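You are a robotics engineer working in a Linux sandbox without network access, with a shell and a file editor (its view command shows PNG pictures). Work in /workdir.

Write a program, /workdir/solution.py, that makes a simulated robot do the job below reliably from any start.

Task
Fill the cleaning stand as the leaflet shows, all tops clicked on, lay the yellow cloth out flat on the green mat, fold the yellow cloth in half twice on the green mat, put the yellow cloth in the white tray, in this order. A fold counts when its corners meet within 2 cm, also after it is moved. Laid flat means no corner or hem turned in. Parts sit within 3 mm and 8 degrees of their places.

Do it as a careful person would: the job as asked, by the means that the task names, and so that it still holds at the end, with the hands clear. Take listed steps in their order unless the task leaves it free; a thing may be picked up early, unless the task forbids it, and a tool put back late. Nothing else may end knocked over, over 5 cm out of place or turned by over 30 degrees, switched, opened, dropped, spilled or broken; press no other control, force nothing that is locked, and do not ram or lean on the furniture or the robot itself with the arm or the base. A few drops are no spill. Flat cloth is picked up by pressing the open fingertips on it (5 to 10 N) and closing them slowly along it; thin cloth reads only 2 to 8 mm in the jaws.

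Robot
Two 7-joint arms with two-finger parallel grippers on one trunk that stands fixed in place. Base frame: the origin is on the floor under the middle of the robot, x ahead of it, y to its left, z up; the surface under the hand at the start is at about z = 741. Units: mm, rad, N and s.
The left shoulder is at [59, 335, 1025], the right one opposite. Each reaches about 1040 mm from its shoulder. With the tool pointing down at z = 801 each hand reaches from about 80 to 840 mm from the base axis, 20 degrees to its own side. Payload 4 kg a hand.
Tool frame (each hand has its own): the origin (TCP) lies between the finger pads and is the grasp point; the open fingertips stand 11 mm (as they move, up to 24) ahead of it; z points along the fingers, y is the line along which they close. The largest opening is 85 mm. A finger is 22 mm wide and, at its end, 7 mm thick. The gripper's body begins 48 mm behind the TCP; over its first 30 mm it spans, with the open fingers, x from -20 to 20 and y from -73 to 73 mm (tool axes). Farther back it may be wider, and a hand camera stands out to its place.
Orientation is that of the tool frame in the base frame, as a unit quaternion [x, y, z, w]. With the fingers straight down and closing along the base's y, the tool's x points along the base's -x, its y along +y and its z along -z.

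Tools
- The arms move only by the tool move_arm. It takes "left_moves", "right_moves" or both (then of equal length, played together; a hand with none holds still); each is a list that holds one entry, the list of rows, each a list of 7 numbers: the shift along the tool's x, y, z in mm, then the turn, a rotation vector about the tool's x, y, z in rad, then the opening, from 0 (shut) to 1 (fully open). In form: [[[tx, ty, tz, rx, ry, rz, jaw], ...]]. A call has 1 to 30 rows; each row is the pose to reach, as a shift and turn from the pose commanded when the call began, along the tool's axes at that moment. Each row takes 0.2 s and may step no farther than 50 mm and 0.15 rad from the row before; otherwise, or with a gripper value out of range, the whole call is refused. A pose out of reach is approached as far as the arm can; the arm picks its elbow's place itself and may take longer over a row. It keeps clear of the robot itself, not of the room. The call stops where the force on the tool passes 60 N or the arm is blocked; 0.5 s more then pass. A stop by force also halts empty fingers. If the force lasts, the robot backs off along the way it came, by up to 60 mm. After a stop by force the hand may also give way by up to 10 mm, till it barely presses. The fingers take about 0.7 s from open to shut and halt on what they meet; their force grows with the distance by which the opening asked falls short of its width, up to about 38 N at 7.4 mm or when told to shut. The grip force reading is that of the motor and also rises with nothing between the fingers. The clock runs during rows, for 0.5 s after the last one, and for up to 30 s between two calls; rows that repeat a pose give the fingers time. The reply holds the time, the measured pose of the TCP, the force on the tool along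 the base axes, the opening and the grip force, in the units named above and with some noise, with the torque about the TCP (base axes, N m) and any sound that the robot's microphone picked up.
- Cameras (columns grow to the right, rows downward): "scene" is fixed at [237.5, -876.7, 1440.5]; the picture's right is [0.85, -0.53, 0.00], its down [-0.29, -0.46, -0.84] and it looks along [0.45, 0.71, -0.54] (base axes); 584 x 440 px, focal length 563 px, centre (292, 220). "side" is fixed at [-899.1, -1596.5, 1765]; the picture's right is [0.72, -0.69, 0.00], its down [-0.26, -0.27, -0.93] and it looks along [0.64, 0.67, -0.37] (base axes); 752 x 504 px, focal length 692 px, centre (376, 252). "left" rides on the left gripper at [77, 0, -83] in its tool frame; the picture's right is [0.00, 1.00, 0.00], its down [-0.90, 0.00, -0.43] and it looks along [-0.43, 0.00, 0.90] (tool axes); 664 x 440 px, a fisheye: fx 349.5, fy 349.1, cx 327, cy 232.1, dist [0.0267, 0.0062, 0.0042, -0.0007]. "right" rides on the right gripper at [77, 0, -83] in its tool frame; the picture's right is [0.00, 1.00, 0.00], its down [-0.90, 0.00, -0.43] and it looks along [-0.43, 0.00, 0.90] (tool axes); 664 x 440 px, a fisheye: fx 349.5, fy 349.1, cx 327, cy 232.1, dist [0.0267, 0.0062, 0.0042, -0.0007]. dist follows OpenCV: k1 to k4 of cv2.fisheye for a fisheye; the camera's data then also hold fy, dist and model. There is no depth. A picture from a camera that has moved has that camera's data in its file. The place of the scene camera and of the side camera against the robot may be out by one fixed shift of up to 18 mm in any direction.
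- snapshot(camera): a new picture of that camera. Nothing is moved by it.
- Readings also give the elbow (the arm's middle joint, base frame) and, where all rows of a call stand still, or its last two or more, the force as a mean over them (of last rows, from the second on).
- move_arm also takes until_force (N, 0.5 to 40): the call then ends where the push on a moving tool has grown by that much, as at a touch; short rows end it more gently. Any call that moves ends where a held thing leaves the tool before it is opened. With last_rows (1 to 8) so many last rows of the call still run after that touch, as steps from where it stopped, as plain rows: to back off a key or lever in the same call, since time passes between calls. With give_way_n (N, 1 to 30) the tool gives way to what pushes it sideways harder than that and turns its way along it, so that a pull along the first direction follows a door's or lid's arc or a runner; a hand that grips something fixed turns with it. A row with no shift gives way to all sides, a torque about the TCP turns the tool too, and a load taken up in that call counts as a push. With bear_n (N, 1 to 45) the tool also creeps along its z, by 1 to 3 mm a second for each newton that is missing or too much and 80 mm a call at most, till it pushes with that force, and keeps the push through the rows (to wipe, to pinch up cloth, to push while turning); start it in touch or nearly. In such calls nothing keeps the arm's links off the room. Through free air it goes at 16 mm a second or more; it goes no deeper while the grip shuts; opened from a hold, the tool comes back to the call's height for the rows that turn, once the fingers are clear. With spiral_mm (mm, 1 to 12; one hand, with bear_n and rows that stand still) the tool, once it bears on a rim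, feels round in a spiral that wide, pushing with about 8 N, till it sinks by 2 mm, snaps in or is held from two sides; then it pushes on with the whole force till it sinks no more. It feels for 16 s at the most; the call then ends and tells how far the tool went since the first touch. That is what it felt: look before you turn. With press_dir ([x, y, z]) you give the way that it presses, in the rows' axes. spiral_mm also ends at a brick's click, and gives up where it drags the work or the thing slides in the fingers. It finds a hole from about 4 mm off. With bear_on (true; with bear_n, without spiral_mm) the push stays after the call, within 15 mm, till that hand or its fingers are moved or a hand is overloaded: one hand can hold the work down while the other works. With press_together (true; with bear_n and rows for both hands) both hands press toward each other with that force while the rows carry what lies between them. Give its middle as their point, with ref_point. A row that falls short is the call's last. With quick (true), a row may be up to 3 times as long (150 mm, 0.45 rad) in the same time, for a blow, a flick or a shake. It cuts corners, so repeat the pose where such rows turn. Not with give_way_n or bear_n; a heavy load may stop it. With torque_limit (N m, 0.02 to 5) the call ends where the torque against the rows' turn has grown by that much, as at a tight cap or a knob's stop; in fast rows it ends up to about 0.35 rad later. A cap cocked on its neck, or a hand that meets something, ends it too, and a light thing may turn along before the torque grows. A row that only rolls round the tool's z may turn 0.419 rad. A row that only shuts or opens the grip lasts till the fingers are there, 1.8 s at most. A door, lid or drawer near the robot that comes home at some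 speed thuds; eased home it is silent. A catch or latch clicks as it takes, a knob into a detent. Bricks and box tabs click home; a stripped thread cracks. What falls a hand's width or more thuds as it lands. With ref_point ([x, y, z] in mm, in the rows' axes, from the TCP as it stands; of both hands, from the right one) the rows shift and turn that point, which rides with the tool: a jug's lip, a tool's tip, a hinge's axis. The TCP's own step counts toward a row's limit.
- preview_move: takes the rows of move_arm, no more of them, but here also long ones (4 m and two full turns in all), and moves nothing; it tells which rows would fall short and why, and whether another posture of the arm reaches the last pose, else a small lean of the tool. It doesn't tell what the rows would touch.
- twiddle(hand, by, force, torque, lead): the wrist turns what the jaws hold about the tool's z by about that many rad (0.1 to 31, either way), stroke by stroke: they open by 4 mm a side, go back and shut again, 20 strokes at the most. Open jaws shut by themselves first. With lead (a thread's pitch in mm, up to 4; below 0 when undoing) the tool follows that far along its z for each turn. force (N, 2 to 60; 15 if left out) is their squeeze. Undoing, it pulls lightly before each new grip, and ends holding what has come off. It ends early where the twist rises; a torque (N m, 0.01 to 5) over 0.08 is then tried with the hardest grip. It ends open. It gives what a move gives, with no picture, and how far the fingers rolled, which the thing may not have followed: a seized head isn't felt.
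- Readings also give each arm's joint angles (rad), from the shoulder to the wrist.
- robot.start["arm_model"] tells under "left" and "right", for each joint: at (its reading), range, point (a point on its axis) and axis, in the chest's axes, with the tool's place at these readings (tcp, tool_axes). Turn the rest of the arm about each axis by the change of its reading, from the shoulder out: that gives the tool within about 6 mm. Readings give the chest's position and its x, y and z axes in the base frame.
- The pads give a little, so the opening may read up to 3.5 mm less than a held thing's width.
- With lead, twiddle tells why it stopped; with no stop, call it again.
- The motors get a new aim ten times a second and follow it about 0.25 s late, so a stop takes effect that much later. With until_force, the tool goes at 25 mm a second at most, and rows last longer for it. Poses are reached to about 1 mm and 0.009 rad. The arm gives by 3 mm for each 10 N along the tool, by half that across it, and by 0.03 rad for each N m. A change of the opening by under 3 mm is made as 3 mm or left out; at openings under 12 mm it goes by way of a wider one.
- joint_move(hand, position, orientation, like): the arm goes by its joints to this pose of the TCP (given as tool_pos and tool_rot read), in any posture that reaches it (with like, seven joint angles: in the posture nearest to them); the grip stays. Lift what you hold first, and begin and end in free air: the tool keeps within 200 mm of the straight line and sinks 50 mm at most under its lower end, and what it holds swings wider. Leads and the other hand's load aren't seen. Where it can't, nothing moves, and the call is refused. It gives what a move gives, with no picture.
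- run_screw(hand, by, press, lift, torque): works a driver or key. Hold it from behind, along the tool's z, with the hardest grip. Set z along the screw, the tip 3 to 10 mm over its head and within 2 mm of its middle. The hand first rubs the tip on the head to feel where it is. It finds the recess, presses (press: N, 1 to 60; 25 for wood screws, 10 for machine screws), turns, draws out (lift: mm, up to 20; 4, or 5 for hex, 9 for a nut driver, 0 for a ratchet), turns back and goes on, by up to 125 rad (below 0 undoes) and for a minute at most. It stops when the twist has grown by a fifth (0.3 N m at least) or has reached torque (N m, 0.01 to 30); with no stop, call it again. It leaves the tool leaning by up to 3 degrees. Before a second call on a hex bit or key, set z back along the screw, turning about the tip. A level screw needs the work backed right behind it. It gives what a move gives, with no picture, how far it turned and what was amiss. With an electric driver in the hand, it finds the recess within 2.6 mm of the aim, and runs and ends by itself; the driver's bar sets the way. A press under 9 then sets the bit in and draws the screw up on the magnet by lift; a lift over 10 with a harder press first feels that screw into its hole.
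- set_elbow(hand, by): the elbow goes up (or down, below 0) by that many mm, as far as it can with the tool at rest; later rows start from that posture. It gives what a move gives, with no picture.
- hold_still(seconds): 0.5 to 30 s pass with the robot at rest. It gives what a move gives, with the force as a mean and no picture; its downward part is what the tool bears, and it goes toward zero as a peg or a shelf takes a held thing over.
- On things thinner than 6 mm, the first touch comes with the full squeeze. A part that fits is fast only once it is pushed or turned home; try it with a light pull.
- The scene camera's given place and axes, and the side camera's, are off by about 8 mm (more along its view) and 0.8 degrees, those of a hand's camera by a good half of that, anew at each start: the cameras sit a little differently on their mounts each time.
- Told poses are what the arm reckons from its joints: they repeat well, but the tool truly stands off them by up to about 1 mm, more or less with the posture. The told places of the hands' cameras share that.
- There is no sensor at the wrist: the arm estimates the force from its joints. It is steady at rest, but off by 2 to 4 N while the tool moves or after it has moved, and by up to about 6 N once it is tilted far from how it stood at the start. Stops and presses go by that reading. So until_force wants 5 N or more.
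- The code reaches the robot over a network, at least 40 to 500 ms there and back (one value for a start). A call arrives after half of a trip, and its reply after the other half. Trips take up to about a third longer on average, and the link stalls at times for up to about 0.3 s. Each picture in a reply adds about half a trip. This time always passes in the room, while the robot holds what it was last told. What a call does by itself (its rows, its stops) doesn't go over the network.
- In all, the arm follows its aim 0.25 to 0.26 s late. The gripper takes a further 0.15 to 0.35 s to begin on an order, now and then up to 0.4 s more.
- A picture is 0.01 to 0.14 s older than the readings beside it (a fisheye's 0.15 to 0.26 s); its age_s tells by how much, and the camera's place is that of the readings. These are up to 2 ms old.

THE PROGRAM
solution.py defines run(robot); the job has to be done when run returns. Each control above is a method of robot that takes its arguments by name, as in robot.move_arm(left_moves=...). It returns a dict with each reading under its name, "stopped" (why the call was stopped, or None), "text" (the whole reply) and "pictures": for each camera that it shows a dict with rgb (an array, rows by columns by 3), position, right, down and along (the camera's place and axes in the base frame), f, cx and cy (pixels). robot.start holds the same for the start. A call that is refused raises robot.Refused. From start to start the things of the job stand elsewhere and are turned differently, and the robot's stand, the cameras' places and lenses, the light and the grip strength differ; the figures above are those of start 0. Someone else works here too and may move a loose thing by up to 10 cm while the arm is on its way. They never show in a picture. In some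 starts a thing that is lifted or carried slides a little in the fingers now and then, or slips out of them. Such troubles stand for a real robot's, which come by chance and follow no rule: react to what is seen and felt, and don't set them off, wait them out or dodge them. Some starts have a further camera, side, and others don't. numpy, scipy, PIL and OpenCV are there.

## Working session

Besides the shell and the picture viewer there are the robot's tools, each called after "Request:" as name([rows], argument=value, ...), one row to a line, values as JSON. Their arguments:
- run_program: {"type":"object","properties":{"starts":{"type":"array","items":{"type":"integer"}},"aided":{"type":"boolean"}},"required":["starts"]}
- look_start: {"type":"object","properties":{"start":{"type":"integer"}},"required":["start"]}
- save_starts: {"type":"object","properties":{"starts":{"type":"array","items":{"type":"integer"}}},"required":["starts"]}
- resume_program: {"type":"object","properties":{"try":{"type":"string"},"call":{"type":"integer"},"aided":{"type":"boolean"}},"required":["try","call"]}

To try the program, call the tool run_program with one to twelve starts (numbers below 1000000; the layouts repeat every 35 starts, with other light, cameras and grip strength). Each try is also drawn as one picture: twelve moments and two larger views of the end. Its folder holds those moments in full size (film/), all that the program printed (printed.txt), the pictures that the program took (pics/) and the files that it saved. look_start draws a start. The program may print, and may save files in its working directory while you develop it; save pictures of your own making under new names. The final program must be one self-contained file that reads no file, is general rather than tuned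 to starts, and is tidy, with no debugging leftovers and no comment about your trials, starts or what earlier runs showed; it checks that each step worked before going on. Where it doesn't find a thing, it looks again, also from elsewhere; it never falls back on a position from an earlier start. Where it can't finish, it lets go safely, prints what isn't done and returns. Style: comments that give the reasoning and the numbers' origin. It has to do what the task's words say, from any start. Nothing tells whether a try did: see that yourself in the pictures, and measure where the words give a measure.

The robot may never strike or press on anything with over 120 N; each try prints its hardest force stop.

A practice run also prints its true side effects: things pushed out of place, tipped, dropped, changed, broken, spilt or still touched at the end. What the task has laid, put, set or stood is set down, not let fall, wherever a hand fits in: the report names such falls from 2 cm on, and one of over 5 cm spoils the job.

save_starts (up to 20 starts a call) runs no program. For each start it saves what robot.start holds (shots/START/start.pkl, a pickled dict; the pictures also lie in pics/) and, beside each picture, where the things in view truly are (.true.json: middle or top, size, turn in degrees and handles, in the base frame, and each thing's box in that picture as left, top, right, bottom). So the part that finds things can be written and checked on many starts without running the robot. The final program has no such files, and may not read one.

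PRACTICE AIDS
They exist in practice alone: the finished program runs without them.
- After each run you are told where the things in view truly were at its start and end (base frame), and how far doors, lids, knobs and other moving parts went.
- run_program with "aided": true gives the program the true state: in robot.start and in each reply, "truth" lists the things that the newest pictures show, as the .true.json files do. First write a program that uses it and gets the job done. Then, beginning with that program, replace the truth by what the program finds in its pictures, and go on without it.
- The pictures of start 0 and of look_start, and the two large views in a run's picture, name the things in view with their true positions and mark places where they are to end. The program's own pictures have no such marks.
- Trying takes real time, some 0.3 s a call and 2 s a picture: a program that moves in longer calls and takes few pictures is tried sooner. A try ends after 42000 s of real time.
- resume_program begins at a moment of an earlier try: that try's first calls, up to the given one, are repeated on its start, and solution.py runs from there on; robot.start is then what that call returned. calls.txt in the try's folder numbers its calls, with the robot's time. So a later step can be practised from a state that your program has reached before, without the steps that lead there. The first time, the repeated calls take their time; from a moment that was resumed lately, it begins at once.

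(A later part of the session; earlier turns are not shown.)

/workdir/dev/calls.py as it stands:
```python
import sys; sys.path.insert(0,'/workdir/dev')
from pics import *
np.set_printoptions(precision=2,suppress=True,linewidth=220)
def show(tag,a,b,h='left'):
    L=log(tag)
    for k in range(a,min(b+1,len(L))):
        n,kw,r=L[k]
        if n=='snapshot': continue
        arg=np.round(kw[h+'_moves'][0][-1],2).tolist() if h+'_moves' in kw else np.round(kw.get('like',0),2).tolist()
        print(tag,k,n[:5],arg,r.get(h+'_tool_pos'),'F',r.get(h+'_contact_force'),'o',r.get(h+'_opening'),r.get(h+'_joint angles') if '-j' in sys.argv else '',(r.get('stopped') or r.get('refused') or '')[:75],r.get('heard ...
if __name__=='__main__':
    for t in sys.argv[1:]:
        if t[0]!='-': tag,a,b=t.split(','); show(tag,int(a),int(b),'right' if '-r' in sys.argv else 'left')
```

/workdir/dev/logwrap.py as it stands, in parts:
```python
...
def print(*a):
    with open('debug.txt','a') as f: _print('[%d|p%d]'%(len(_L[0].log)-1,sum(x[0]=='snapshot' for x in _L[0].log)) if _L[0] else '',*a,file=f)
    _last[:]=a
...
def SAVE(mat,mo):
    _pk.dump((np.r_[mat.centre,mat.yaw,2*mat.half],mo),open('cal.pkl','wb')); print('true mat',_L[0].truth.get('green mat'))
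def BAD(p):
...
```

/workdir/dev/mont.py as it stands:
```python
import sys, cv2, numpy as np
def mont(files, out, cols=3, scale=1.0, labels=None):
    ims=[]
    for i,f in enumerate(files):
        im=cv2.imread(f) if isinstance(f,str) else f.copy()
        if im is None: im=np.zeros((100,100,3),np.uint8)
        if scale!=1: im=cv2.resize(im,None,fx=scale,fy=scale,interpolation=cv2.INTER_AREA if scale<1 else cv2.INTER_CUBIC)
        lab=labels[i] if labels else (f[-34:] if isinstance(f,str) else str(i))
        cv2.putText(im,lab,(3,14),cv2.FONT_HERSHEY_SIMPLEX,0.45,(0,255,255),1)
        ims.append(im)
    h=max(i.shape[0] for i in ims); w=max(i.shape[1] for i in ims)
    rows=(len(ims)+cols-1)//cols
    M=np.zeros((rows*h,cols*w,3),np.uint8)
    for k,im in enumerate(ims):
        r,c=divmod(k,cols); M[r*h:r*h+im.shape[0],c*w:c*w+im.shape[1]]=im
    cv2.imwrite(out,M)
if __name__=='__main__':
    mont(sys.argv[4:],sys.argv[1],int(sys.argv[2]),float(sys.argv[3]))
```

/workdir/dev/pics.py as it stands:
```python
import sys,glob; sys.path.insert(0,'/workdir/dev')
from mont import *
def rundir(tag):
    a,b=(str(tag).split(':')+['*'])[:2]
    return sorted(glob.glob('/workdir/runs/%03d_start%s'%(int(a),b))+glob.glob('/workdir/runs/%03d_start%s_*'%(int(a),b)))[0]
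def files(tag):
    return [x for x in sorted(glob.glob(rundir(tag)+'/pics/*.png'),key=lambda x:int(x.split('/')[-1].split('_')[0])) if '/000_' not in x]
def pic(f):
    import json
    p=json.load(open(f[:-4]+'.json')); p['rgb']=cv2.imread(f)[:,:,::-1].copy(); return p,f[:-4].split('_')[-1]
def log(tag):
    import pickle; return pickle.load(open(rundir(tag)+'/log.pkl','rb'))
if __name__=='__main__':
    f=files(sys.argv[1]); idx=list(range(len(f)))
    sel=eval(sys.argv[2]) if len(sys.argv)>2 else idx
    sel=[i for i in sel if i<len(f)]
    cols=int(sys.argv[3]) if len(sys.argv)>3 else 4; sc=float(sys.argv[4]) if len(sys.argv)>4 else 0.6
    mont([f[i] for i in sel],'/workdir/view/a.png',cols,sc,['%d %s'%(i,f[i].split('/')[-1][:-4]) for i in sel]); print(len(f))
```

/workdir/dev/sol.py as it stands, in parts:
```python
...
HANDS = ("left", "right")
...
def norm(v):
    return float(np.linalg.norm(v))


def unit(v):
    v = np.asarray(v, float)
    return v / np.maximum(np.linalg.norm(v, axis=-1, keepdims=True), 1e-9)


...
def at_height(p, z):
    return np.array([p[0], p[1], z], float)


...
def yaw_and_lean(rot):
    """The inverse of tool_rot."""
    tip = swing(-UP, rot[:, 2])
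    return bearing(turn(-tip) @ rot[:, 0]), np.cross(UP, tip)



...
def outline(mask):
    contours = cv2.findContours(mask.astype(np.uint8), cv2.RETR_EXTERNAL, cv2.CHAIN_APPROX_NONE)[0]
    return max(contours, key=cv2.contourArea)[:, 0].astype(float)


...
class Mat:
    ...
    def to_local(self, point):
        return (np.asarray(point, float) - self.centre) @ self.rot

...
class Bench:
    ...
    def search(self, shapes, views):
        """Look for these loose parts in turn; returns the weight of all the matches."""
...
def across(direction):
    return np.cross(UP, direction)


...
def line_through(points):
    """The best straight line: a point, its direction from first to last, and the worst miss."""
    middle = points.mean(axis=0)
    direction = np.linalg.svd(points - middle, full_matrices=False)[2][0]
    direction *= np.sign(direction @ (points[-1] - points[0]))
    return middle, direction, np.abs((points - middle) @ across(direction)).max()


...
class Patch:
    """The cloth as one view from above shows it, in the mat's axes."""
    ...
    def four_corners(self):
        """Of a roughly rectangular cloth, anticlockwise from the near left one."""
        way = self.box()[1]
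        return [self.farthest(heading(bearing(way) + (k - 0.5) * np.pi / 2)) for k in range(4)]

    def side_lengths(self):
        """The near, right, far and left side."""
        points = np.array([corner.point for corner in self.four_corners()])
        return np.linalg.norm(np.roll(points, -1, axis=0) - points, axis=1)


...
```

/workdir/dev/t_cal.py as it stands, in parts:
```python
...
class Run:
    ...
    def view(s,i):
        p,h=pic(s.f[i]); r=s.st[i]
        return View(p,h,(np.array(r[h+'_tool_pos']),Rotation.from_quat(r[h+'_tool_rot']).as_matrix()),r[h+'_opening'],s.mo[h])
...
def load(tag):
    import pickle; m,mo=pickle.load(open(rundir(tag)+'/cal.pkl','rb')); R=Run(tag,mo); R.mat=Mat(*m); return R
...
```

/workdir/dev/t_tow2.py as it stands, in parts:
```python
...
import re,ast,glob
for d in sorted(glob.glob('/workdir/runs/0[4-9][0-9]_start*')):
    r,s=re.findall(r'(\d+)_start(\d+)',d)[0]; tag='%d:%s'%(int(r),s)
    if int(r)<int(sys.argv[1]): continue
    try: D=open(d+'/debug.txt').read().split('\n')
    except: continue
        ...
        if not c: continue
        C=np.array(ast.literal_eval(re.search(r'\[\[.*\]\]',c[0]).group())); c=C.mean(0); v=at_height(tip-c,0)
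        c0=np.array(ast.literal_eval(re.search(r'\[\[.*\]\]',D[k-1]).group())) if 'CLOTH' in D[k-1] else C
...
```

View /workdir/view/a.png

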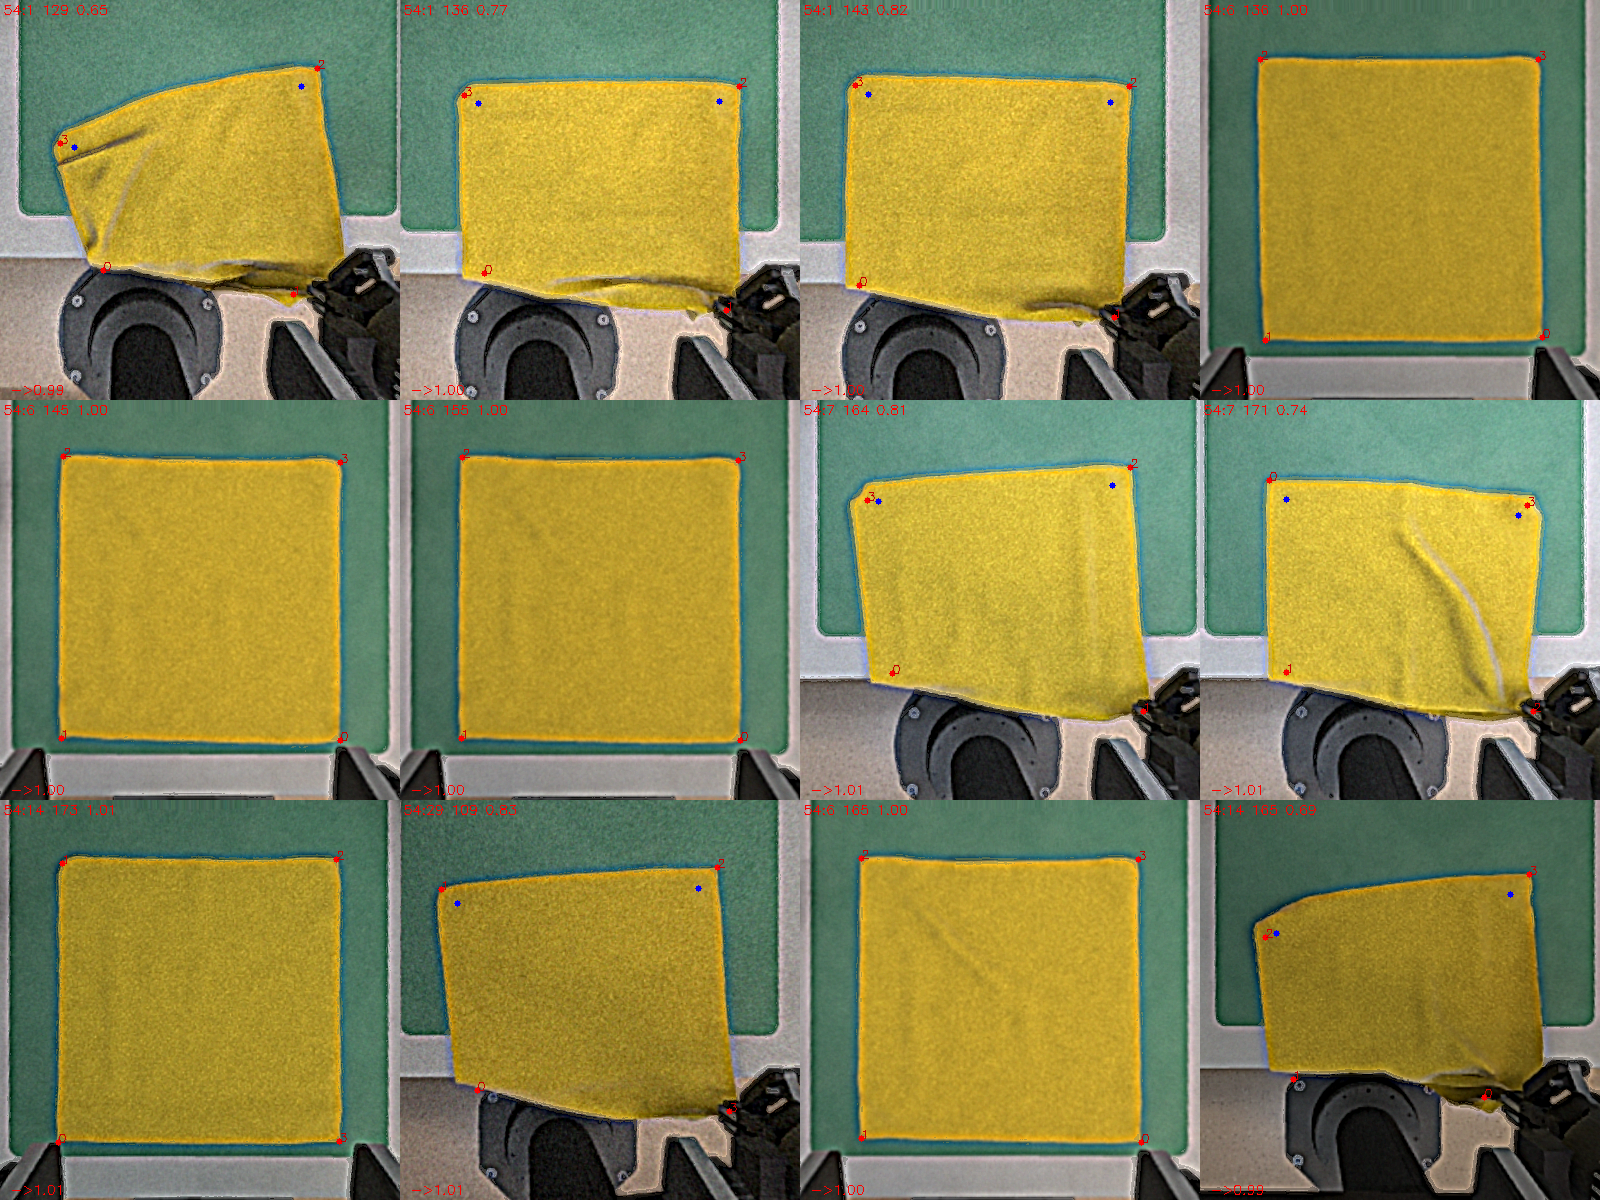

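```bash
cd /workdir/dev && cat > t_flat.py <<'E'
from t_cal import *
import re,ast,glob
for d in sorted(glob.glob('/workdir/runs/0[4-9][0-9]_start*')):
    r,s=re.findall(r'(\d+)_start(\d+)',d)[0]; tag='%d:%s'%(int(r),s)
    if str(int(r)) not in sys.argv[1:]: continue
    D=open(d+'/debug.txt').read().split('\n'); R=None
    off=0 if 'mat [' not in ''.join(D[:3]).replace('true mat','') else 1
    for k,l in enumerate(D):
        m=re.match(r'\[\d+\|p(\d+)\] patch True (0\.9[6-9]|1\.0\d)',l)
        if not m: continue
        R=R or load(tag); i=int(m[1])-off; P=Patch(R.view(i),R.mat); C=np.array(ast.literal_eval(re.search(r'\[\[.*\]\]',D[k+1]).group()))
        out=[]
        for c in P.four_corners():
            st=np.argmin(np.linalg.norm(P.outline-c.tip,axis=1)); reach=np.arange(200); S=[P.outline[(st+w*reach)%len(P.outline)] for w in (1,-1)]
            (a,f,ba),(b,g,bb)=(line_through(o[16:70]) for o in S); pt=a+f*((b-a)@across(g))/min(f@across(g),-0.3); inw=unit(f+g)
            cutoff=((P.outline-pt)@inw).min(); t=C[np.argmin(np.linalg.norm(C-pt,axis=1))]
            (_,_,b1),(_,_,b2)=(line_through(o[8:48]) for o in S)
            out.append('fl%.1f(a%.1f t%.1f b%.1f) cut%4.1f true%3.0f z%-2d'%(c.flaw,abs(c.angle-np.pi/2)/.3,norm(c.point-c.tip)/6,max(b1,b2)/3,cutoff,(at_height(t,0)-pt)@inw,t[2]) if c.flaw>0.65 or cutoff>4.5 or (at_height(t,0)-pt)@inw>7 else '%.1f'%cutoff)
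        print(tag,i,m[2],int(P.side_lengths().min()),' | '.join(out))
E
python3 t_flat.py 52 53 54
```

```text
52:12 178 0.98 286 fl0.5(a0.5 t0.2 b0.2) cut 3.7 true  8 z11 | 1.7 | 2.9 | fl0.9(a0.1 t0.9 b0.2) cut 5.5 true 11 z14
52:18 93 1.00 294 3.6 | 3.4 | 1.0 | 1.8
52:2 100 1.00 289 3.9 | 3.9 | 4.2 | 3.3
52:28 102 0.99 288 4.0 | 3.1 | 1.8 | 2.3
52:34 118 1.01 292 3.6 | 0.6 | fl0.6(a0.0 t0.6 b0.4) cut 5.3 true  6 z1  | 3.9
53:17 32 0.99 290 3.5 | 4.3 | 3.2 | 4.0
53:2 66 0.97 259 2.9 | -0.1 | 3.3 | fl1.4(a1.4 t0.9 b0.5) cut-1.9 true 26 z1 
53:2 67 0.97 260 3.0 | -0.3 | 3.1 | fl1.3(a1.3 t0.8 b0.4) cut-1.0 true 27 z1 
53:2 68 0.97 260 2.9 | -0.1 | 3.3 | fl1.3(a1.3 t0.7 b0.4) cut-1.0 true 27 z1 
53:2 69 0.97 260 2.8 | -0.1 | 3.4 | fl1.4(a1.4 t0.9 b0.5) cut-0.9 true 28 z1 
53:2 70 0.97 260 fl0.7(a0.0 t0.7 b0.4) cut 3.1 true  2 z3  | -0.4 | 3.2 | fl1.3(a1.3 t0.8 b0.4) cut-1.1 true 27 z1 
53:25 206 0.99 290 fl0.6(a0.4 t0.6 b0.5) cut 6.3 true  4 z1  | 3.8 | 2.9 | 2.9
53:8 185 1.00 292 fl0.9(a0.0 t0.9 b0.4) cut 5.9 true  4 z2  | 1.7 | 1.4 | 3.1
54:1 98 0.99 287 2.0 | 1.3 | 1.2 | 2.6
54:1 130 0.99 289 fl0.5(a0.1 t0.5 b0.2) cut 5.2 true  4 z1  | 1.9 | 4.0 | fl1.4(a0.5 t1.4 b0.8) cut 5.7 true 10 z10
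54:1 137 1.00 291 1.5 | 0.9 | fl0.5(a0.1 t0.5 b0.2) cut 5.0 true  3 z1  | fl1.8(a0.6 t1.8 b1.3) cut 7.0 true 12 z10
54:1 144 1.00 290 2.2 | 0.6 | fl0.5(a0.1 t0.5 b0.1) cut 5.2 true  3 z2  | fl1.5(a0.4 t1.5 b1.0) cut 8.2 true 14 z10
54:14 117 1.00 292 0.5 | 2.9 | 3.0 | 3.9
54:14 166 0.99 280 fl1.0(a0.1 t1.0 b0.3) cut 6.1 true  5 z1  | fl0.7(a0.2 t0.7 b0.3) cut 5.6 true  5 z1  | 1.0 | fl0.9(a0.9 t0.6 b0.6) cut 5.2 true 18 z1 
54:14 174 1.01 293 3.4 | 2.5 | fl0.5(a0.1 t0.5 b0.3) cut 5.0 true  5 z1  | fl1.3(a0.0 t1.3 b0.6) cut 7.8 true  8 z1 
54:16 104 0.97 281 fl0.5(a0.3 t0.5 b0.3) cut 4.7 true  5 z1  | 4.0 | 2.2 | fl0.5(a0.1 t0.5 b0.2) cut 2.4 true 13 z1 
54:16 111 1.01 291 3.6 | 3.0 | 2.9 | fl0.9(a0.1 t0.9 b0.5) cut 5.9 true  6 z1 
54:20 94 1.00 290 2.8 | 3.2 | 2.4 | fl0.7(a0.3 t0.7 b0.4) cut 2.2 true  1 z2 
54:21 151 1.00 291 2.6 | 1.8 | 3.0 | fl0.6(a0.4 t0.6 b0.4) cut 5.9 true  3 z1 
54:22 109 1.01 292 3.2 | 2.6 | 3.2 | 3.9
54:22 152 0.97 281 4.1 | 2.5 | 1.4 | fl0.7(a0.4 t0.7 b0.3) cut 2.4 true 13 z1 
54:22 159 1.01 295 4.3 | 1.5 | fl0.8(a0.2 t0.8 b0.4) cut 4.7 true  5 z1  | fl0.8(a0.1 t0.8 b0.3) cut 5.0 true  5 z1 
54:23 85 0.96 276 fl0.7(a0.3 t0.7 b0.4) cut 5.2 true  6 z8  | 3.4 | 1.0 | -1.9
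54:23 94 1.01 292 3.8 | 1.4 | 1.9 | fl0.6(a0.3 t0.6 b0.4) cut 5.0 true  7 z9 
54:23 152 0.97 280 1.8 | fl0.5(a0.4 t0.5 b0.4) cut 4.9 true  4 z2  | 2.9 | fl0.8(a0.5 t0.8 b0.3) cut 3.0 true 16 z2 
54:23 162 1.01 295 2.3 | 2.3 | fl0.7(a0.0 t0.7 b0.3) cut 4.6 true  4 z2  | fl0.7(a0.1 t0.7 b0.3) cut 4.9 true  3 z2 
54:23 183 1.00 291 2.2 | 2.0 | 4.5 | 3.0
54:25 97 1.01 293 fl0.7(a0.0 t0.7 b0.2) cut 3.4 true  3 z3  | 3.3 | 3.5 | 2.1
54:29 110 1.01 291 1.0 | 2.1 | 1.2 | fl1.0(a0.2 t1.0 b0.4) cut 8.3 true  8 z1 
54:29 117 1.00 290 1.5 | 2.3 | fl0.8(a0.2 t0.8 b0.2) cut 6.1 true  5 z1  | 2.4
54:29 156 1.00 289 4.0 | 1.7 | 3.6 | fl1.0(a0.1 t1.0 b0.3) cut 6.2 true  5 z1 
54:6 128 0.98 261 4.0 | 2.1 | 3.8 | fl0.9(a0.9 t0.4 b0.4) cut 1.1 true 29 z2 
54:6 137 1.00 292 1.1 | fl0.7(a0.1 t0.7 b0.3) cut 4.1 true  2 z0  | fl1.1(a0.2 t1.1 b0.4) cut 7.4 true  6 z0  | 3.7
54:6 146 1.00 293 1.1 | 4.5 | fl1.1(a0.3 t1.1 b0.4) cut 6.8 true  5 z0  | 4.2
54:6 156 1.00 293 2.2 | fl0.7(a0.0 t0.7 b0.3) cut 4.4 true  2 z0  | fl1.1(a0.2 t1.1 b0.4) cut 6.6 true  4 z0  | fl0.5(a0.0 t0.5 b0.3) cut 4.6 true  4 z0 
54:6 166 1.00 292 1.4 | 2.9 | fl1.1(a0.2 t1.1 b0.5) cut 6.8 true  4 z0  | fl0.6(a0.1 t0.6 b0.3) cut 4.6 true  4 z0 
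54:7 93 1.01 290 2.8 | 0.4 | 1.6 | 3.7
54:7 165 1.01 287 1.5 | 1.2 | 4.0 | fl1.3(a1.0 t0.7 b1.3) cut 8.4 true 23 z2 
54:7 172 1.01 284 2.0 | 2.3 | fl1.0(a0.7 t0.8 b1.0) cut 8.0 true 19 z2  | 4.4
54:8 130 1.01 292 2.7 | -0.1 | 2.2 | fl0.8(a0.1 t0.8 b0.4) cut 5.8 true  4 z2 
```

```bash
cd /workdir && grep -H -B3 'TROUBLE.*measured one' runs/054_start{8,23,25}/debug.txt | cut -c1-260; grep -H 'next' runs/054_start*/debug.txt | cut -c1-160 | awk '{print}' | sed 's/runs.054_//; s/.debug.txt//'
```

```text
runs/054_start8/debug.txt-[684|p157] next [-173.93   -3.14    0.  ] 0.41281887176751325 249.20670732493465 0.9999041059386076
runs/054_start8/debug.txt-[695|p157] felt right [-142.23  -16.8    -0.29] pitch 0.00
runs/054_start8/debug.txt-[696|p157] pinched ('right', 1.9, np.float64(2.4))
runs/054_start8/debug.txt:[701|p158] TROUBLE stopped in row 3 (left hand): the held thing left the tool; the commanded pose is now the measured one
--
runs/054_start23/debug.txt-[707|p165] felt left [-32.42 135.96  -0.43] pitch 0.00
runs/054_start23/debug.txt-[709|p165] felt right [ -34.53 -132.05   -0.53] pitch 0.00
runs/054_start23/debug.txt-[710|p165] pinched ('left', 2.4, np.float64(2.8)) ('right', 4.4, np.float64(3.1))
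runs/054_start23/debug.txt:[713|p167] TROUBLE stopped in row 3 (left hand): the held thing left the tool; the commanded pose is now the measured one
--
runs/054_start25/debug.txt-[487|p110] shut right [11.35 -6.63 12.11] 0.0
runs/054_start25/debug.txt-[491|p111] felt right [12.02 -6.52  2.21] pitch 0.20
runs/054_start25/debug.txt-[492|p111] pinched ('right', 1.7, np.float64(4.6))
runs/054_start25/debug.txt:[495|p112] TROUBLE stopped in row 14 (right hand): the held thing left the tool; the commanded pose is now the measured one
start1:[378|p88] next [-155.89  -22.15    0.  ] 0.4327883714968615 250.08675680368432 0.9998860057119445
start1:[555|p127] next [-184.76   33.46    0.  ] 0.37755098825841227 235.02122855198948 0.9999876663633077
start14:[355|p83] next [-137.85   27.29    0.  ] 5.414645397433374 202.0445570548326 0.9853717415948909
start14:[411|p100] next [-137.98  -40.26    0.  ] 0.47874890771888867 253.0417918756863 0.998265173725328
start14:[666|p163] next [-177.61  -23.64    0.  ] 0.25893703095411214 266.05507898332576 0.9999118268113174
start16:[369|p84] next [-110.64   42.85    0.  ] 3.349548363867163 171.67597486803203 0.9662023559575729
start16:[425|p101] next [-134.93  -22.89    0.  ] 0.45107811397200415 237.29721063668026 0.9982943122461648
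start16:[653|p158] next [-139.73   -3.25    0.  ] 1.3769510218572496 225.22337545472718 0.99868225171382
start20:[353|p84] next [-180.96   -3.43    0.  ] 0.33622372629230285 254.62306886178467 0.9986911695091503
start21:[540|p141] next [-140.95  -28.71    0.  ] 0.5566284000769073 245.57966901214252 0.9975441641394986
start21:[814|p214] next [-113.36  -26.14    0.  ] 0.2663956584104566 227.48985462572583 0.9904009809485709
start22:[354|p83] next [-87.89  65.15   0.  ] 5.8300706750303535 139.83097028822272 0.9445086800283815
start22:[408|p99] next [-146.98  -19.26    0.  ] 0.41534678219878646 242.0594827644103 0.9986657563315676
start22:[623|p149] next [-155.93  -12.28    0.  ] 0.8085923583058424 242.81869090557822 0.9949388072771027
start23:[356|p82] next [-155.   -31.3    0. ] 0.6525581862838487 256.43285178798834 0.9999898609337395
start23:[611|p149] next [-115.9   -35.12    0.  ] 0.33598223526418197 236.42588313033403 0.9977683696946031
start25:[392|p94] next [-100.58   93.09    0.  ] 0.5865175424640977 131.90406430579515 0.9460037521529051
start25:[586|p137] next [-145.45   -5.47    0.  ] 3.031236664107831 230.7028760414489 0.9989704718013039
start25:[638|p152] next [-126.49    0.45    0.  ] 2.970799430810741 213.7937062640147 0.9997362304835727
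start25:[688|p166] next [-124.59    4.23    0.  ] 3.019258306778389 209.67447297746853 0.9999733152707425
start25:[740|p181] next [-120.67    1.05    0.  ] 3.0197752957653012 209.6546463008255 0.9989047954900924
start29:[376|p84] next [-118.97   28.35    0.  ] 4.040313027799841 187.90002358305978 0.9813195003095521
start29:[430|p100] next [-144.98  -24.16    0.  ] 0.4336414850658769 244.54346254798733 0.9962693420764904
start29:[647|p146] next [-153.93  -10.38    0.  ] 0.4368608279070056 240.06591643124298 0.9971348151280985
start6:[488|p125] next [-133.32  -24.54    0.  ] 0.8880414499966234 237.63013401065652 0.9997380398328032
start7:[353|p83] next [-160.95  -33.75    0.  ] 0.6066845470438119 262.1574314029382 0.9999773033035712
start7:[583|p141] next [-107.81   11.35    0.  ] 3.981525788105541 193.6171227993358 0.9741301106976982
start7:[633|p155] next [-133.94  -20.29    0.  ] 0.4925989768189713 234.62785845012328 0.9999768871908121
start8:[508|p119] next [-158.92  -14.03    0.  ] 0.5879869026257314 246.14517256053352 0.9989103185594117
start8:[684|p157] next [-173.93   -3.14    0.  ] 0.41281887176751325 249.20670732493465 0.9999041059386076
start8:[804|p182] next [-124.78  -12.38    0.  ] 1.6788297027428836 222.77320413826277 0.9975696176742401
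```

```bash
cd /workdir/dev && python3 top.py 4 400 54:14,82 54:16,83 54:22,82 54:29,83 54:7,140 54:25,136,151,165 54:14,99 54:16,157 54:8,181 54:21,213; python3 calls.py 54:8,696,716 | cut -c1-200;  python3 calls.py 54:8,700,716 -r | cut -c1-200
```

```text
54:8 696 move_ 0 [613.2, 259.6, 793.4] F [-1.2, 0.8, 0.7] o 1.9   
54:8 698 move_ [0.24, -0.01, -61.77, -0.0, -0.0, 0.0, 0.0] [613.7, 259.4, 854.8] F [0.4, 0.4, -0.7] o 1.9   
54:8 699 move_ [0.7, -0.05, -112.74, -0.0, -0.0, 0.36, 0.0] [610.6, 256.8, 967.6] F [-6.5, -3.6, 0.4] o 1.9   
54:8 700 move_ [8.28, 17.51, -107.71, -0.0, 0.01, 0.16, 0.0] [627.0, 247.8, 1074.9] F [-14.6, -13.2, -0.2] o 1.9   
54:8 701 move_ [12.87, 44.82, -0.78, -0.04, 0.02, -0.53, 0.0] [645.9, 267.2, 1076.5] F [0.8, 1.7, 1.2] o 0.0  stopped in row 3 (left hand): the held thing left the tool; the commanded p 
54:8 702 move_ [0.0, 0.0, 0.0, 0.0, 0.0, 0.0, 0.53] [645.9, 267.0, 1076.4] F [0.3, 1.8, 1.0] o 44.9   
54:8 703 move_ [-0.0, 0.0, -45.0, -0.0, -0.0, -0.0, 0.53] [645.3, 266.1, 1121.2] F [-0.1, 2.4, -0.5] o 44.9   
54:8 704 joint [2.91, 0.15, 2.92, 2.04, -0.03, 1.24, 0.03] [300.2, 300.1, 1030.2] F [1.0, 1.5, 0.3] o 44.9   
54:8 705 move_ [0.0, 0.0, 0.0, 0.0, 0.0, 0.0, 1.0] [300.3, 300.1, 1030.2] F [1.0, 1.5, 0.4] o 84.7   
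54:8 706 move_ 0 [300.3, 300.2, 1030.2] F [0.5, 1.6, 0.5] o 84.7   
54:8 707 move_ 0 [300.3, 300.2, 1030.2] F [0.7, 1.8, 1.5] o 84.7   
54:8 708 move_ 0 [300.3, 300.1, 1030.2] F [0.4, 1.2, 1.4] o 84.7   
54:8 709 move_ [0.0, 0.0, 0.0, 0.0, 0.0, 0.0, 0.53] [300.3, 300.1, 1030.2] F [0.3, 1.3, 1.4] o 45.1   
54:8 710 move_ [0.0, -0.0, -45.0, 0.0, 0.0, -0.0, 0.53] [300.1, 299.6, 1075.1] F [-0.1, 1.5, -1.7] o 45.1   
54:8 711 joint [2.91, 0.15, 2.92, 2.04, -0.03, 1.24, 0.03] [299.7, 300.1, 1029.6] F [0.1, 2.0, 0.0] o 45.1   
54:8 712 move_ [0.0, 0.0, 0.0, 0.0, 0.0, 0.0, 1.0] [299.7, 300.2, 1029.7] F [0.1, 2.0, -0.1] o 85.2   
54:8 713 move_ 0 [299.7, 300.2, 1029.7] F [0.4, 2.0, 0.3] o 85.2   
54:8 714 move_ 0 [299.7, 300.2, 1029.7] F [0.3, 1.8, 1.1] o 85.2   
54:8 715 move_ 0 [299.7, 300.2, 1029.7] F [0.6, 2.5, 1.2] o 85.2   
54:8 716 move_ 0 [299.7, 300.2, 1029.7] F [0.5, 2.6, 1.2] o 85.2   
54:8 700 move_ [-12.32, 54.47, -108.64, 0.01, 0.01, -2.86, 0.0] [490.9, 71.2, 1074.2] F [12.0, 13.8, 0.2] o 1.7   
54:8 701 move_ [-27.86, -166.73, -2.91, 0.11, -0.12, -0.53, 0.0] [513.7, 45.1, 1075.0] F [-1.1, -1.0, -0.7] o 1.9  stopped in row 3 (left hand): the held thing left the tool; the commanded p 
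54:8 702 move_ 0 [513.9, 45.4, 1075.0] F [-1.3, -1.1, -0.8] o 1.9   
54:8 703 move_ 0 [513.9, 45.4, 1075.0] F [-1.1, -1.1, -0.7] o 1.9   
54:8 704 joint [2.91, 0.15, 2.92, 2.04, -0.03, 1.24, 0.03] [513.9, 45.4, 1075.0] F [-2.2, -0.9, -0.2] o 1.9   
54:8 705 move_ 0 [513.9, 45.4, 1075.0] F [-2.1, -0.9, -0.3] o 1.9   
54:8 706 move_ [149.58, -101.07, -167.99, 0.11, -0.12, -0.42, 0.0] [512.8, 31.5, 1086.0] F [0.0, -1.0, -0.7] o 1.9   
54:8 707 move_ [135.24, -92.59, -160.01, 0.1, -0.09, -0.39, 0.0] [512.1, 24.2, 1091.5] F [-0.9, -0.3, 0.2] o 1.9   
54:8 708 move_ [128.31, -88.78, -155.19, 0.09, -0.08, -0.38, 0.0] [510.8, 17.2, 1097.5] F [-0.1, -0.9, 0.0] o 1.9   
54:8 709 move_ 0 [510.8, 17.5, 1097.5] F [-0.3, -0.9, -0.2] o 1.9   
54:8 710 move_ 0 [510.8, 17.5, 1097.5] F [0.1, -1.0, 0.0] o 1.9   
54:8 711 joint [2.91, 0.15, 2.92, 2.04, -0.03, 1.24, 0.03] [510.8, 17.5, 1097.5] F [0.1, -0.9, 0.0] o 1.9   
54:8 712 move_ 0 [510.8, 17.5, 1097.5] F [0.1, -0.9, 0.0] o 1.9   
54:8 713 move_ [33.29, -11.8, 282.15, -0.02, 0.0, -0.94, 0.0] [510.0, 16.5, 1096.5] F [-0.7, -0.3, 0.5] o 1.9   
54:8 714 move_ [33.17, -9.23, 281.14, -0.03, 0.0, -0.93, 0.0] [508.0, 12.9, 1066.9] F [-0.9, 0.8, 0.1] o 1.9   
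54:8 715 move_ [30.36, -7.73, 251.5, -0.03, 0.01, -0.84, 0.0] [507.3, 11.1, 1056.5] F [-0.9, 0.6, 0.5] o 1.9   
54:8 716 move_ [0.0, 0.0, 0.0, 0.0, 0.0, 0.0, 0.53] [507.1, 11.5, 1056.3] F [-0.9, 0.1, -0.2] o 44.9   
```

View /workdir/view/a.png

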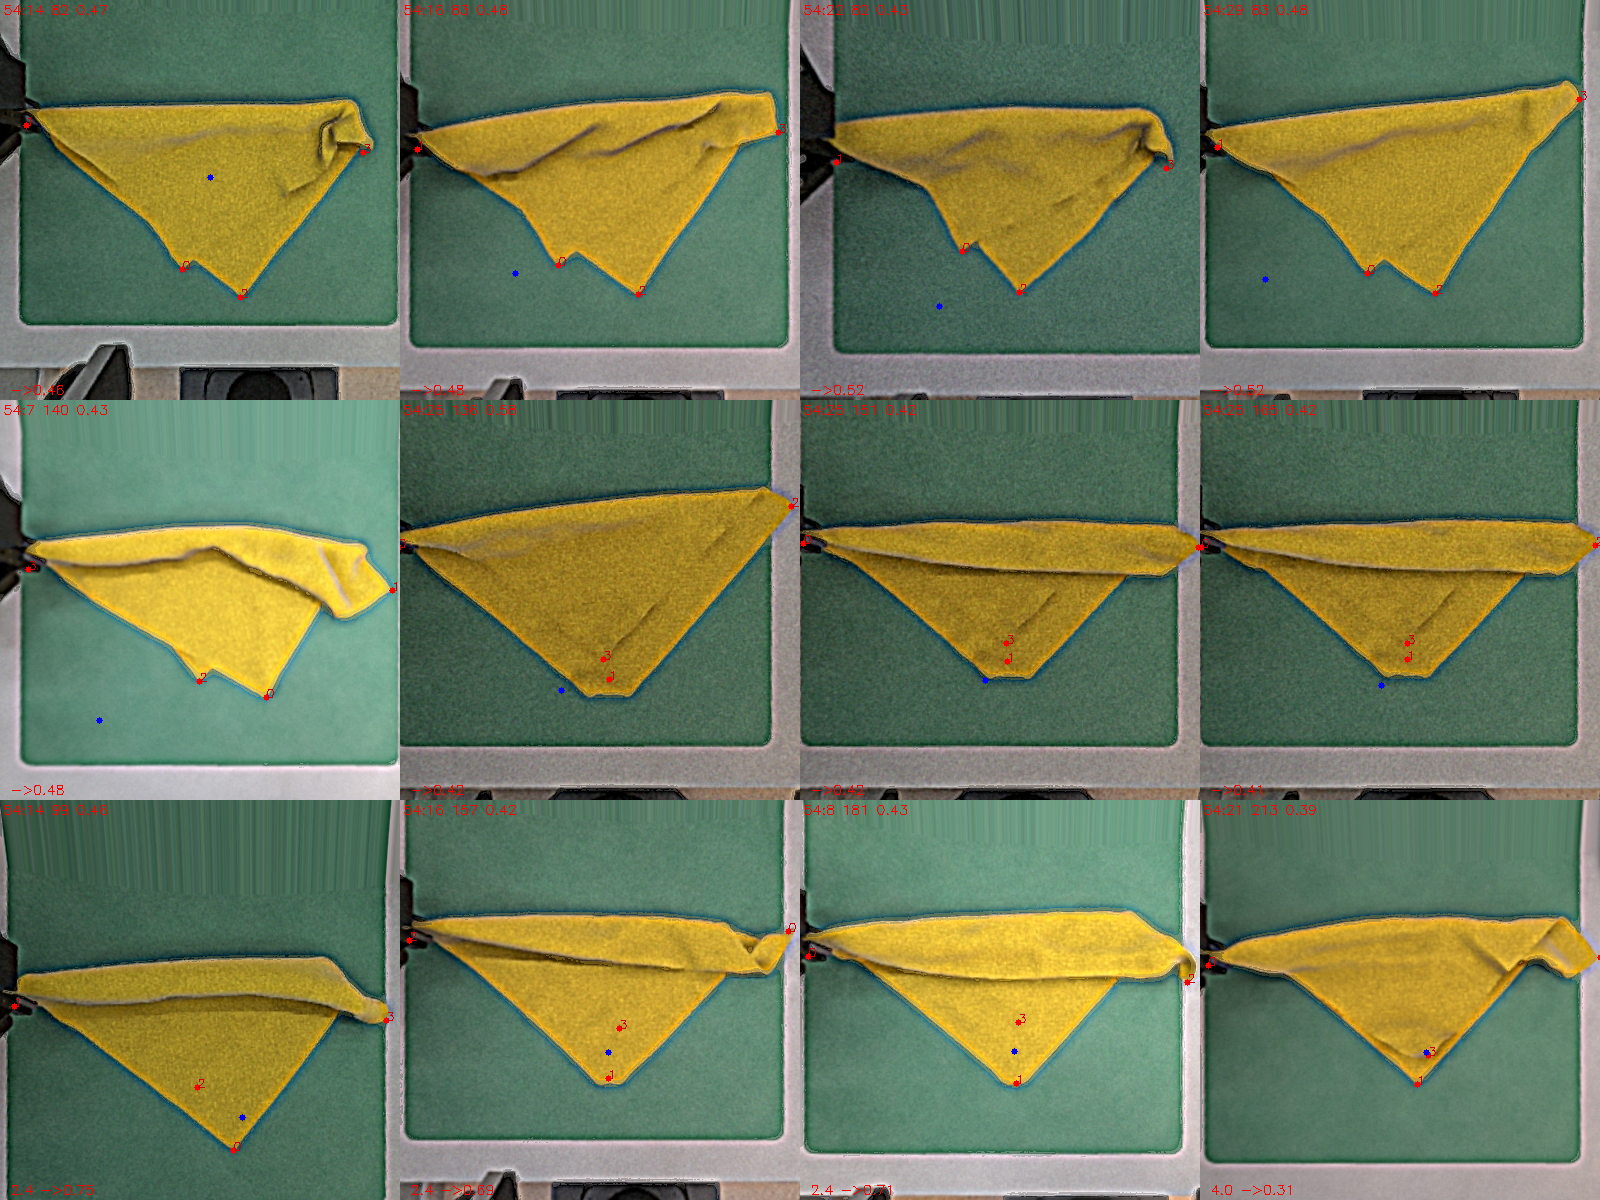

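```bash
cd /workdir/dev && python3 - <<'E'
from t_cal import *
from pics import log
L=log('54:8'); R=load('54:8')
for n in (684,695,696,698,699,700,701,706,707,708,713,715):
    r=L[n][2]
    if 'right_tool_rot' not in r: continue
    print(n,*[(h[0],np.round(r[h+'_joint angles'],2).tolist(),'yaw %.2f'%(yaw_and_lean(Rotation.from_quat(r[h+'_tool_rot']).as_matrix())[0]-R.mat.yaw),R.mat.to_local(np.array(r[h+'_tool_pos'])).round().tolist()) for h in HANDS])
print(L[706][2]['text'][-700:]); print(R.mat.yaw)
E
python3 top.py 2 400 54:8,156; grep -n -A6 '684|p157' ../runs/054_start8/debug.txt | cut -c1-200
```

```text
695 ('l', [0.4, 0.89, 0.5, 1.43, -0.48, 0.95, -1.23], 'yaw 1.57', [10.0, 166.0, 52.0]) ('r', [0.55, 1.0, -0.56, 1.35, 0.58, 0.95, -2.84], 'yaw -1.49', [-142.0, -17.0, 23.0])
696 ('l', [0.4, 0.89, 0.5, 1.43, -0.48, 0.95, -1.23], 'yaw 1.57', [10.0, 166.0, 52.0]) ('r', [0.56, 1.0, -0.55, 1.35, 0.57, 0.96, -2.83], 'yaw -1.48', [-142.0, -15.0, 26.0])
698 ('l', [0.42, 0.8, 0.54, 1.38, -0.43, 1.08, -1.27], 'yaw 1.57', [10.0, 166.0, 113.0]) ('r', [0.54, 0.88, -0.6, 1.28, 0.5, 1.13, -2.78], 'yaw -1.48', [-142.0, -16.0, 110.0])
699 ('l', [0.37, 0.67, 0.48, 1.2, -0.31, 1.34, -1.0], 'yaw 1.21', [8.0, 163.0, 226.0]) ('r', [0.38, 0.98, -1.24, 1.1, 0.91, 1.58, -0.17], 'yaw 1.32', [-141.0, -14.0, 225.0])
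700 ('l', [0.3, 0.69, 0.44, 0.81, -0.29, 1.7, -0.92], 'yaw 1.04', [25.0, 156.0, 333.0]) ('r', [0.4, 0.97, -1.44, 0.72, 1.06, 1.91, 2.88], 'yaw -2.11', [-90.0, -35.0, 333.0])
701 ('l', [0.29, 0.72, 0.48, 0.74, -0.29, 1.71, -1.03], 'yaw 1.18', [41.0, 177.0, 335.0]) ('r', [0.39, 1.05, -1.66, 0.64, 1.3, 2.05, 3.05], 'yaw -1.99', [-64.0, -59.0, 334.0])
706 ('l', [2.73, 0.16, 2.77, 2.05, -0.06, 1.25, 0.07], 'yaw 0.11', [-306.0, 170.0, 289.0]) ('r', [0.34, 1.03, -1.67, 0.71, 1.27, 2.04, 3.06], 'yaw -1.96', [-64.0, -72.0, 345.0])
707 ('l', [2.73, 0.16, 2.77, 2.05, -0.06, 1.25, 0.07], 'yaw 0.11', [-306.0, 170.0, 289.0]) ('r', [0.31, 1.01, -1.69, 0.74, 1.26, 2.03, 3.06], 'yaw -1.95', [-64.0, -80.0, 350.0])
708 ('l', [2.73, 0.16, 2.77, 2.05, -0.06, 1.25, 0.07], 'yaw 0.11', [-306.0, 170.0, 289.0]) ('r', [0.3, 1.01, -1.72, 0.76, 1.28, 2.05, 3.06], 'yaw -1.94', [-64.0, -87.0, 356.0])
713 ('l', [2.72, 0.16, 2.77, 2.05, -0.06, 1.25, 0.07], 'yaw 0.11', [-306.0, 170.0, 288.0]) ('r', [0.29, 1.01, -1.72, 0.78, 1.27, 2.04, 3.06], 'yaw -1.93', [-65.0, -88.0, 355.0])
715 ('l', [2.72, 0.16, 2.77, 2.05, -0.06, 1.25, 0.07], 'yaw 0.11', [-306.0, 170.0, 288.0]) ('r', [0.23, 1.13, -1.88, 0.95, 1.38, 2.05, 3.06], 'yaw -1.80', [-67.0, -93.0, 315.0])
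, 2.773, 2.046, -0.059, 1.248, 0.07]
left_elbow: [2.0, 285.0, 1439.9]
right_tool_pos: [512.8, 31.5, 1086.0]
right_tool_rot: [-0.508, 0.862, -0.003, 0.003]
right_contact_force: [0.0, -1.0, -0.7]
right_ft_torque: [0.0, 0.09, 0.01]
right_opening: 1.9
right_gripper_force: 26.6
right_joint angles: [0.34, 1.026, -1.674, 0.712, 1.271, 2.037, 3.056]
right_elbow: [400.0, -223.0, 1248.0]
right hand out of reach, approached as far as the arm can: row 1 (row 1: joint 6, 7 at its end (1 is at the shoulder); short by 10.0 mm and 0.017 rad)
right joints allow a turn about the tool's z of: [6.283, 0.0]
chest position: [0.0, -0.1, 1024.9]
chest axes: [[1.0, 0.0, 0.0], [0.0, 1.0, 0.0001], [0.0, -0.0001, 1.0]]
-0.11461760592027373
337:[684|p157] patch True 0.54 box [251. 300.] [299. 241.  76. 331.] [2.2 0.4 3.2 1. ]
338:[684|p157] CLOTH  [[-58, 33, 5], [-7, -125, 5], [-177, -3, 2], [11, 197, 33]] 0.51 t 1524.2
339:[684|p157] next [-173.93   -3.14    0.  ] 0.41281887176751325 249.20670732493465 0.9999041059386076
340-[695|p157] felt right [-142.23  -16.8    -0.29] pitch 0.00
341-[696|p157] pinched ('right', 1.9, np.float64(2.4))
342-[701|p158] TROUBLE stopped in row 3 (left hand): the held thing left the tool; the commanded pose is now the measured one
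343-[708|p158] TROUBLE a hand stays 211 mm short of its aim
344-[723|p158] ===== 0 1604.4
345-[728|p159] patch True 0.27 box [185. 200.] [183. 180. 247.  16.] [1.5 3.6 2.4 2. ]
```

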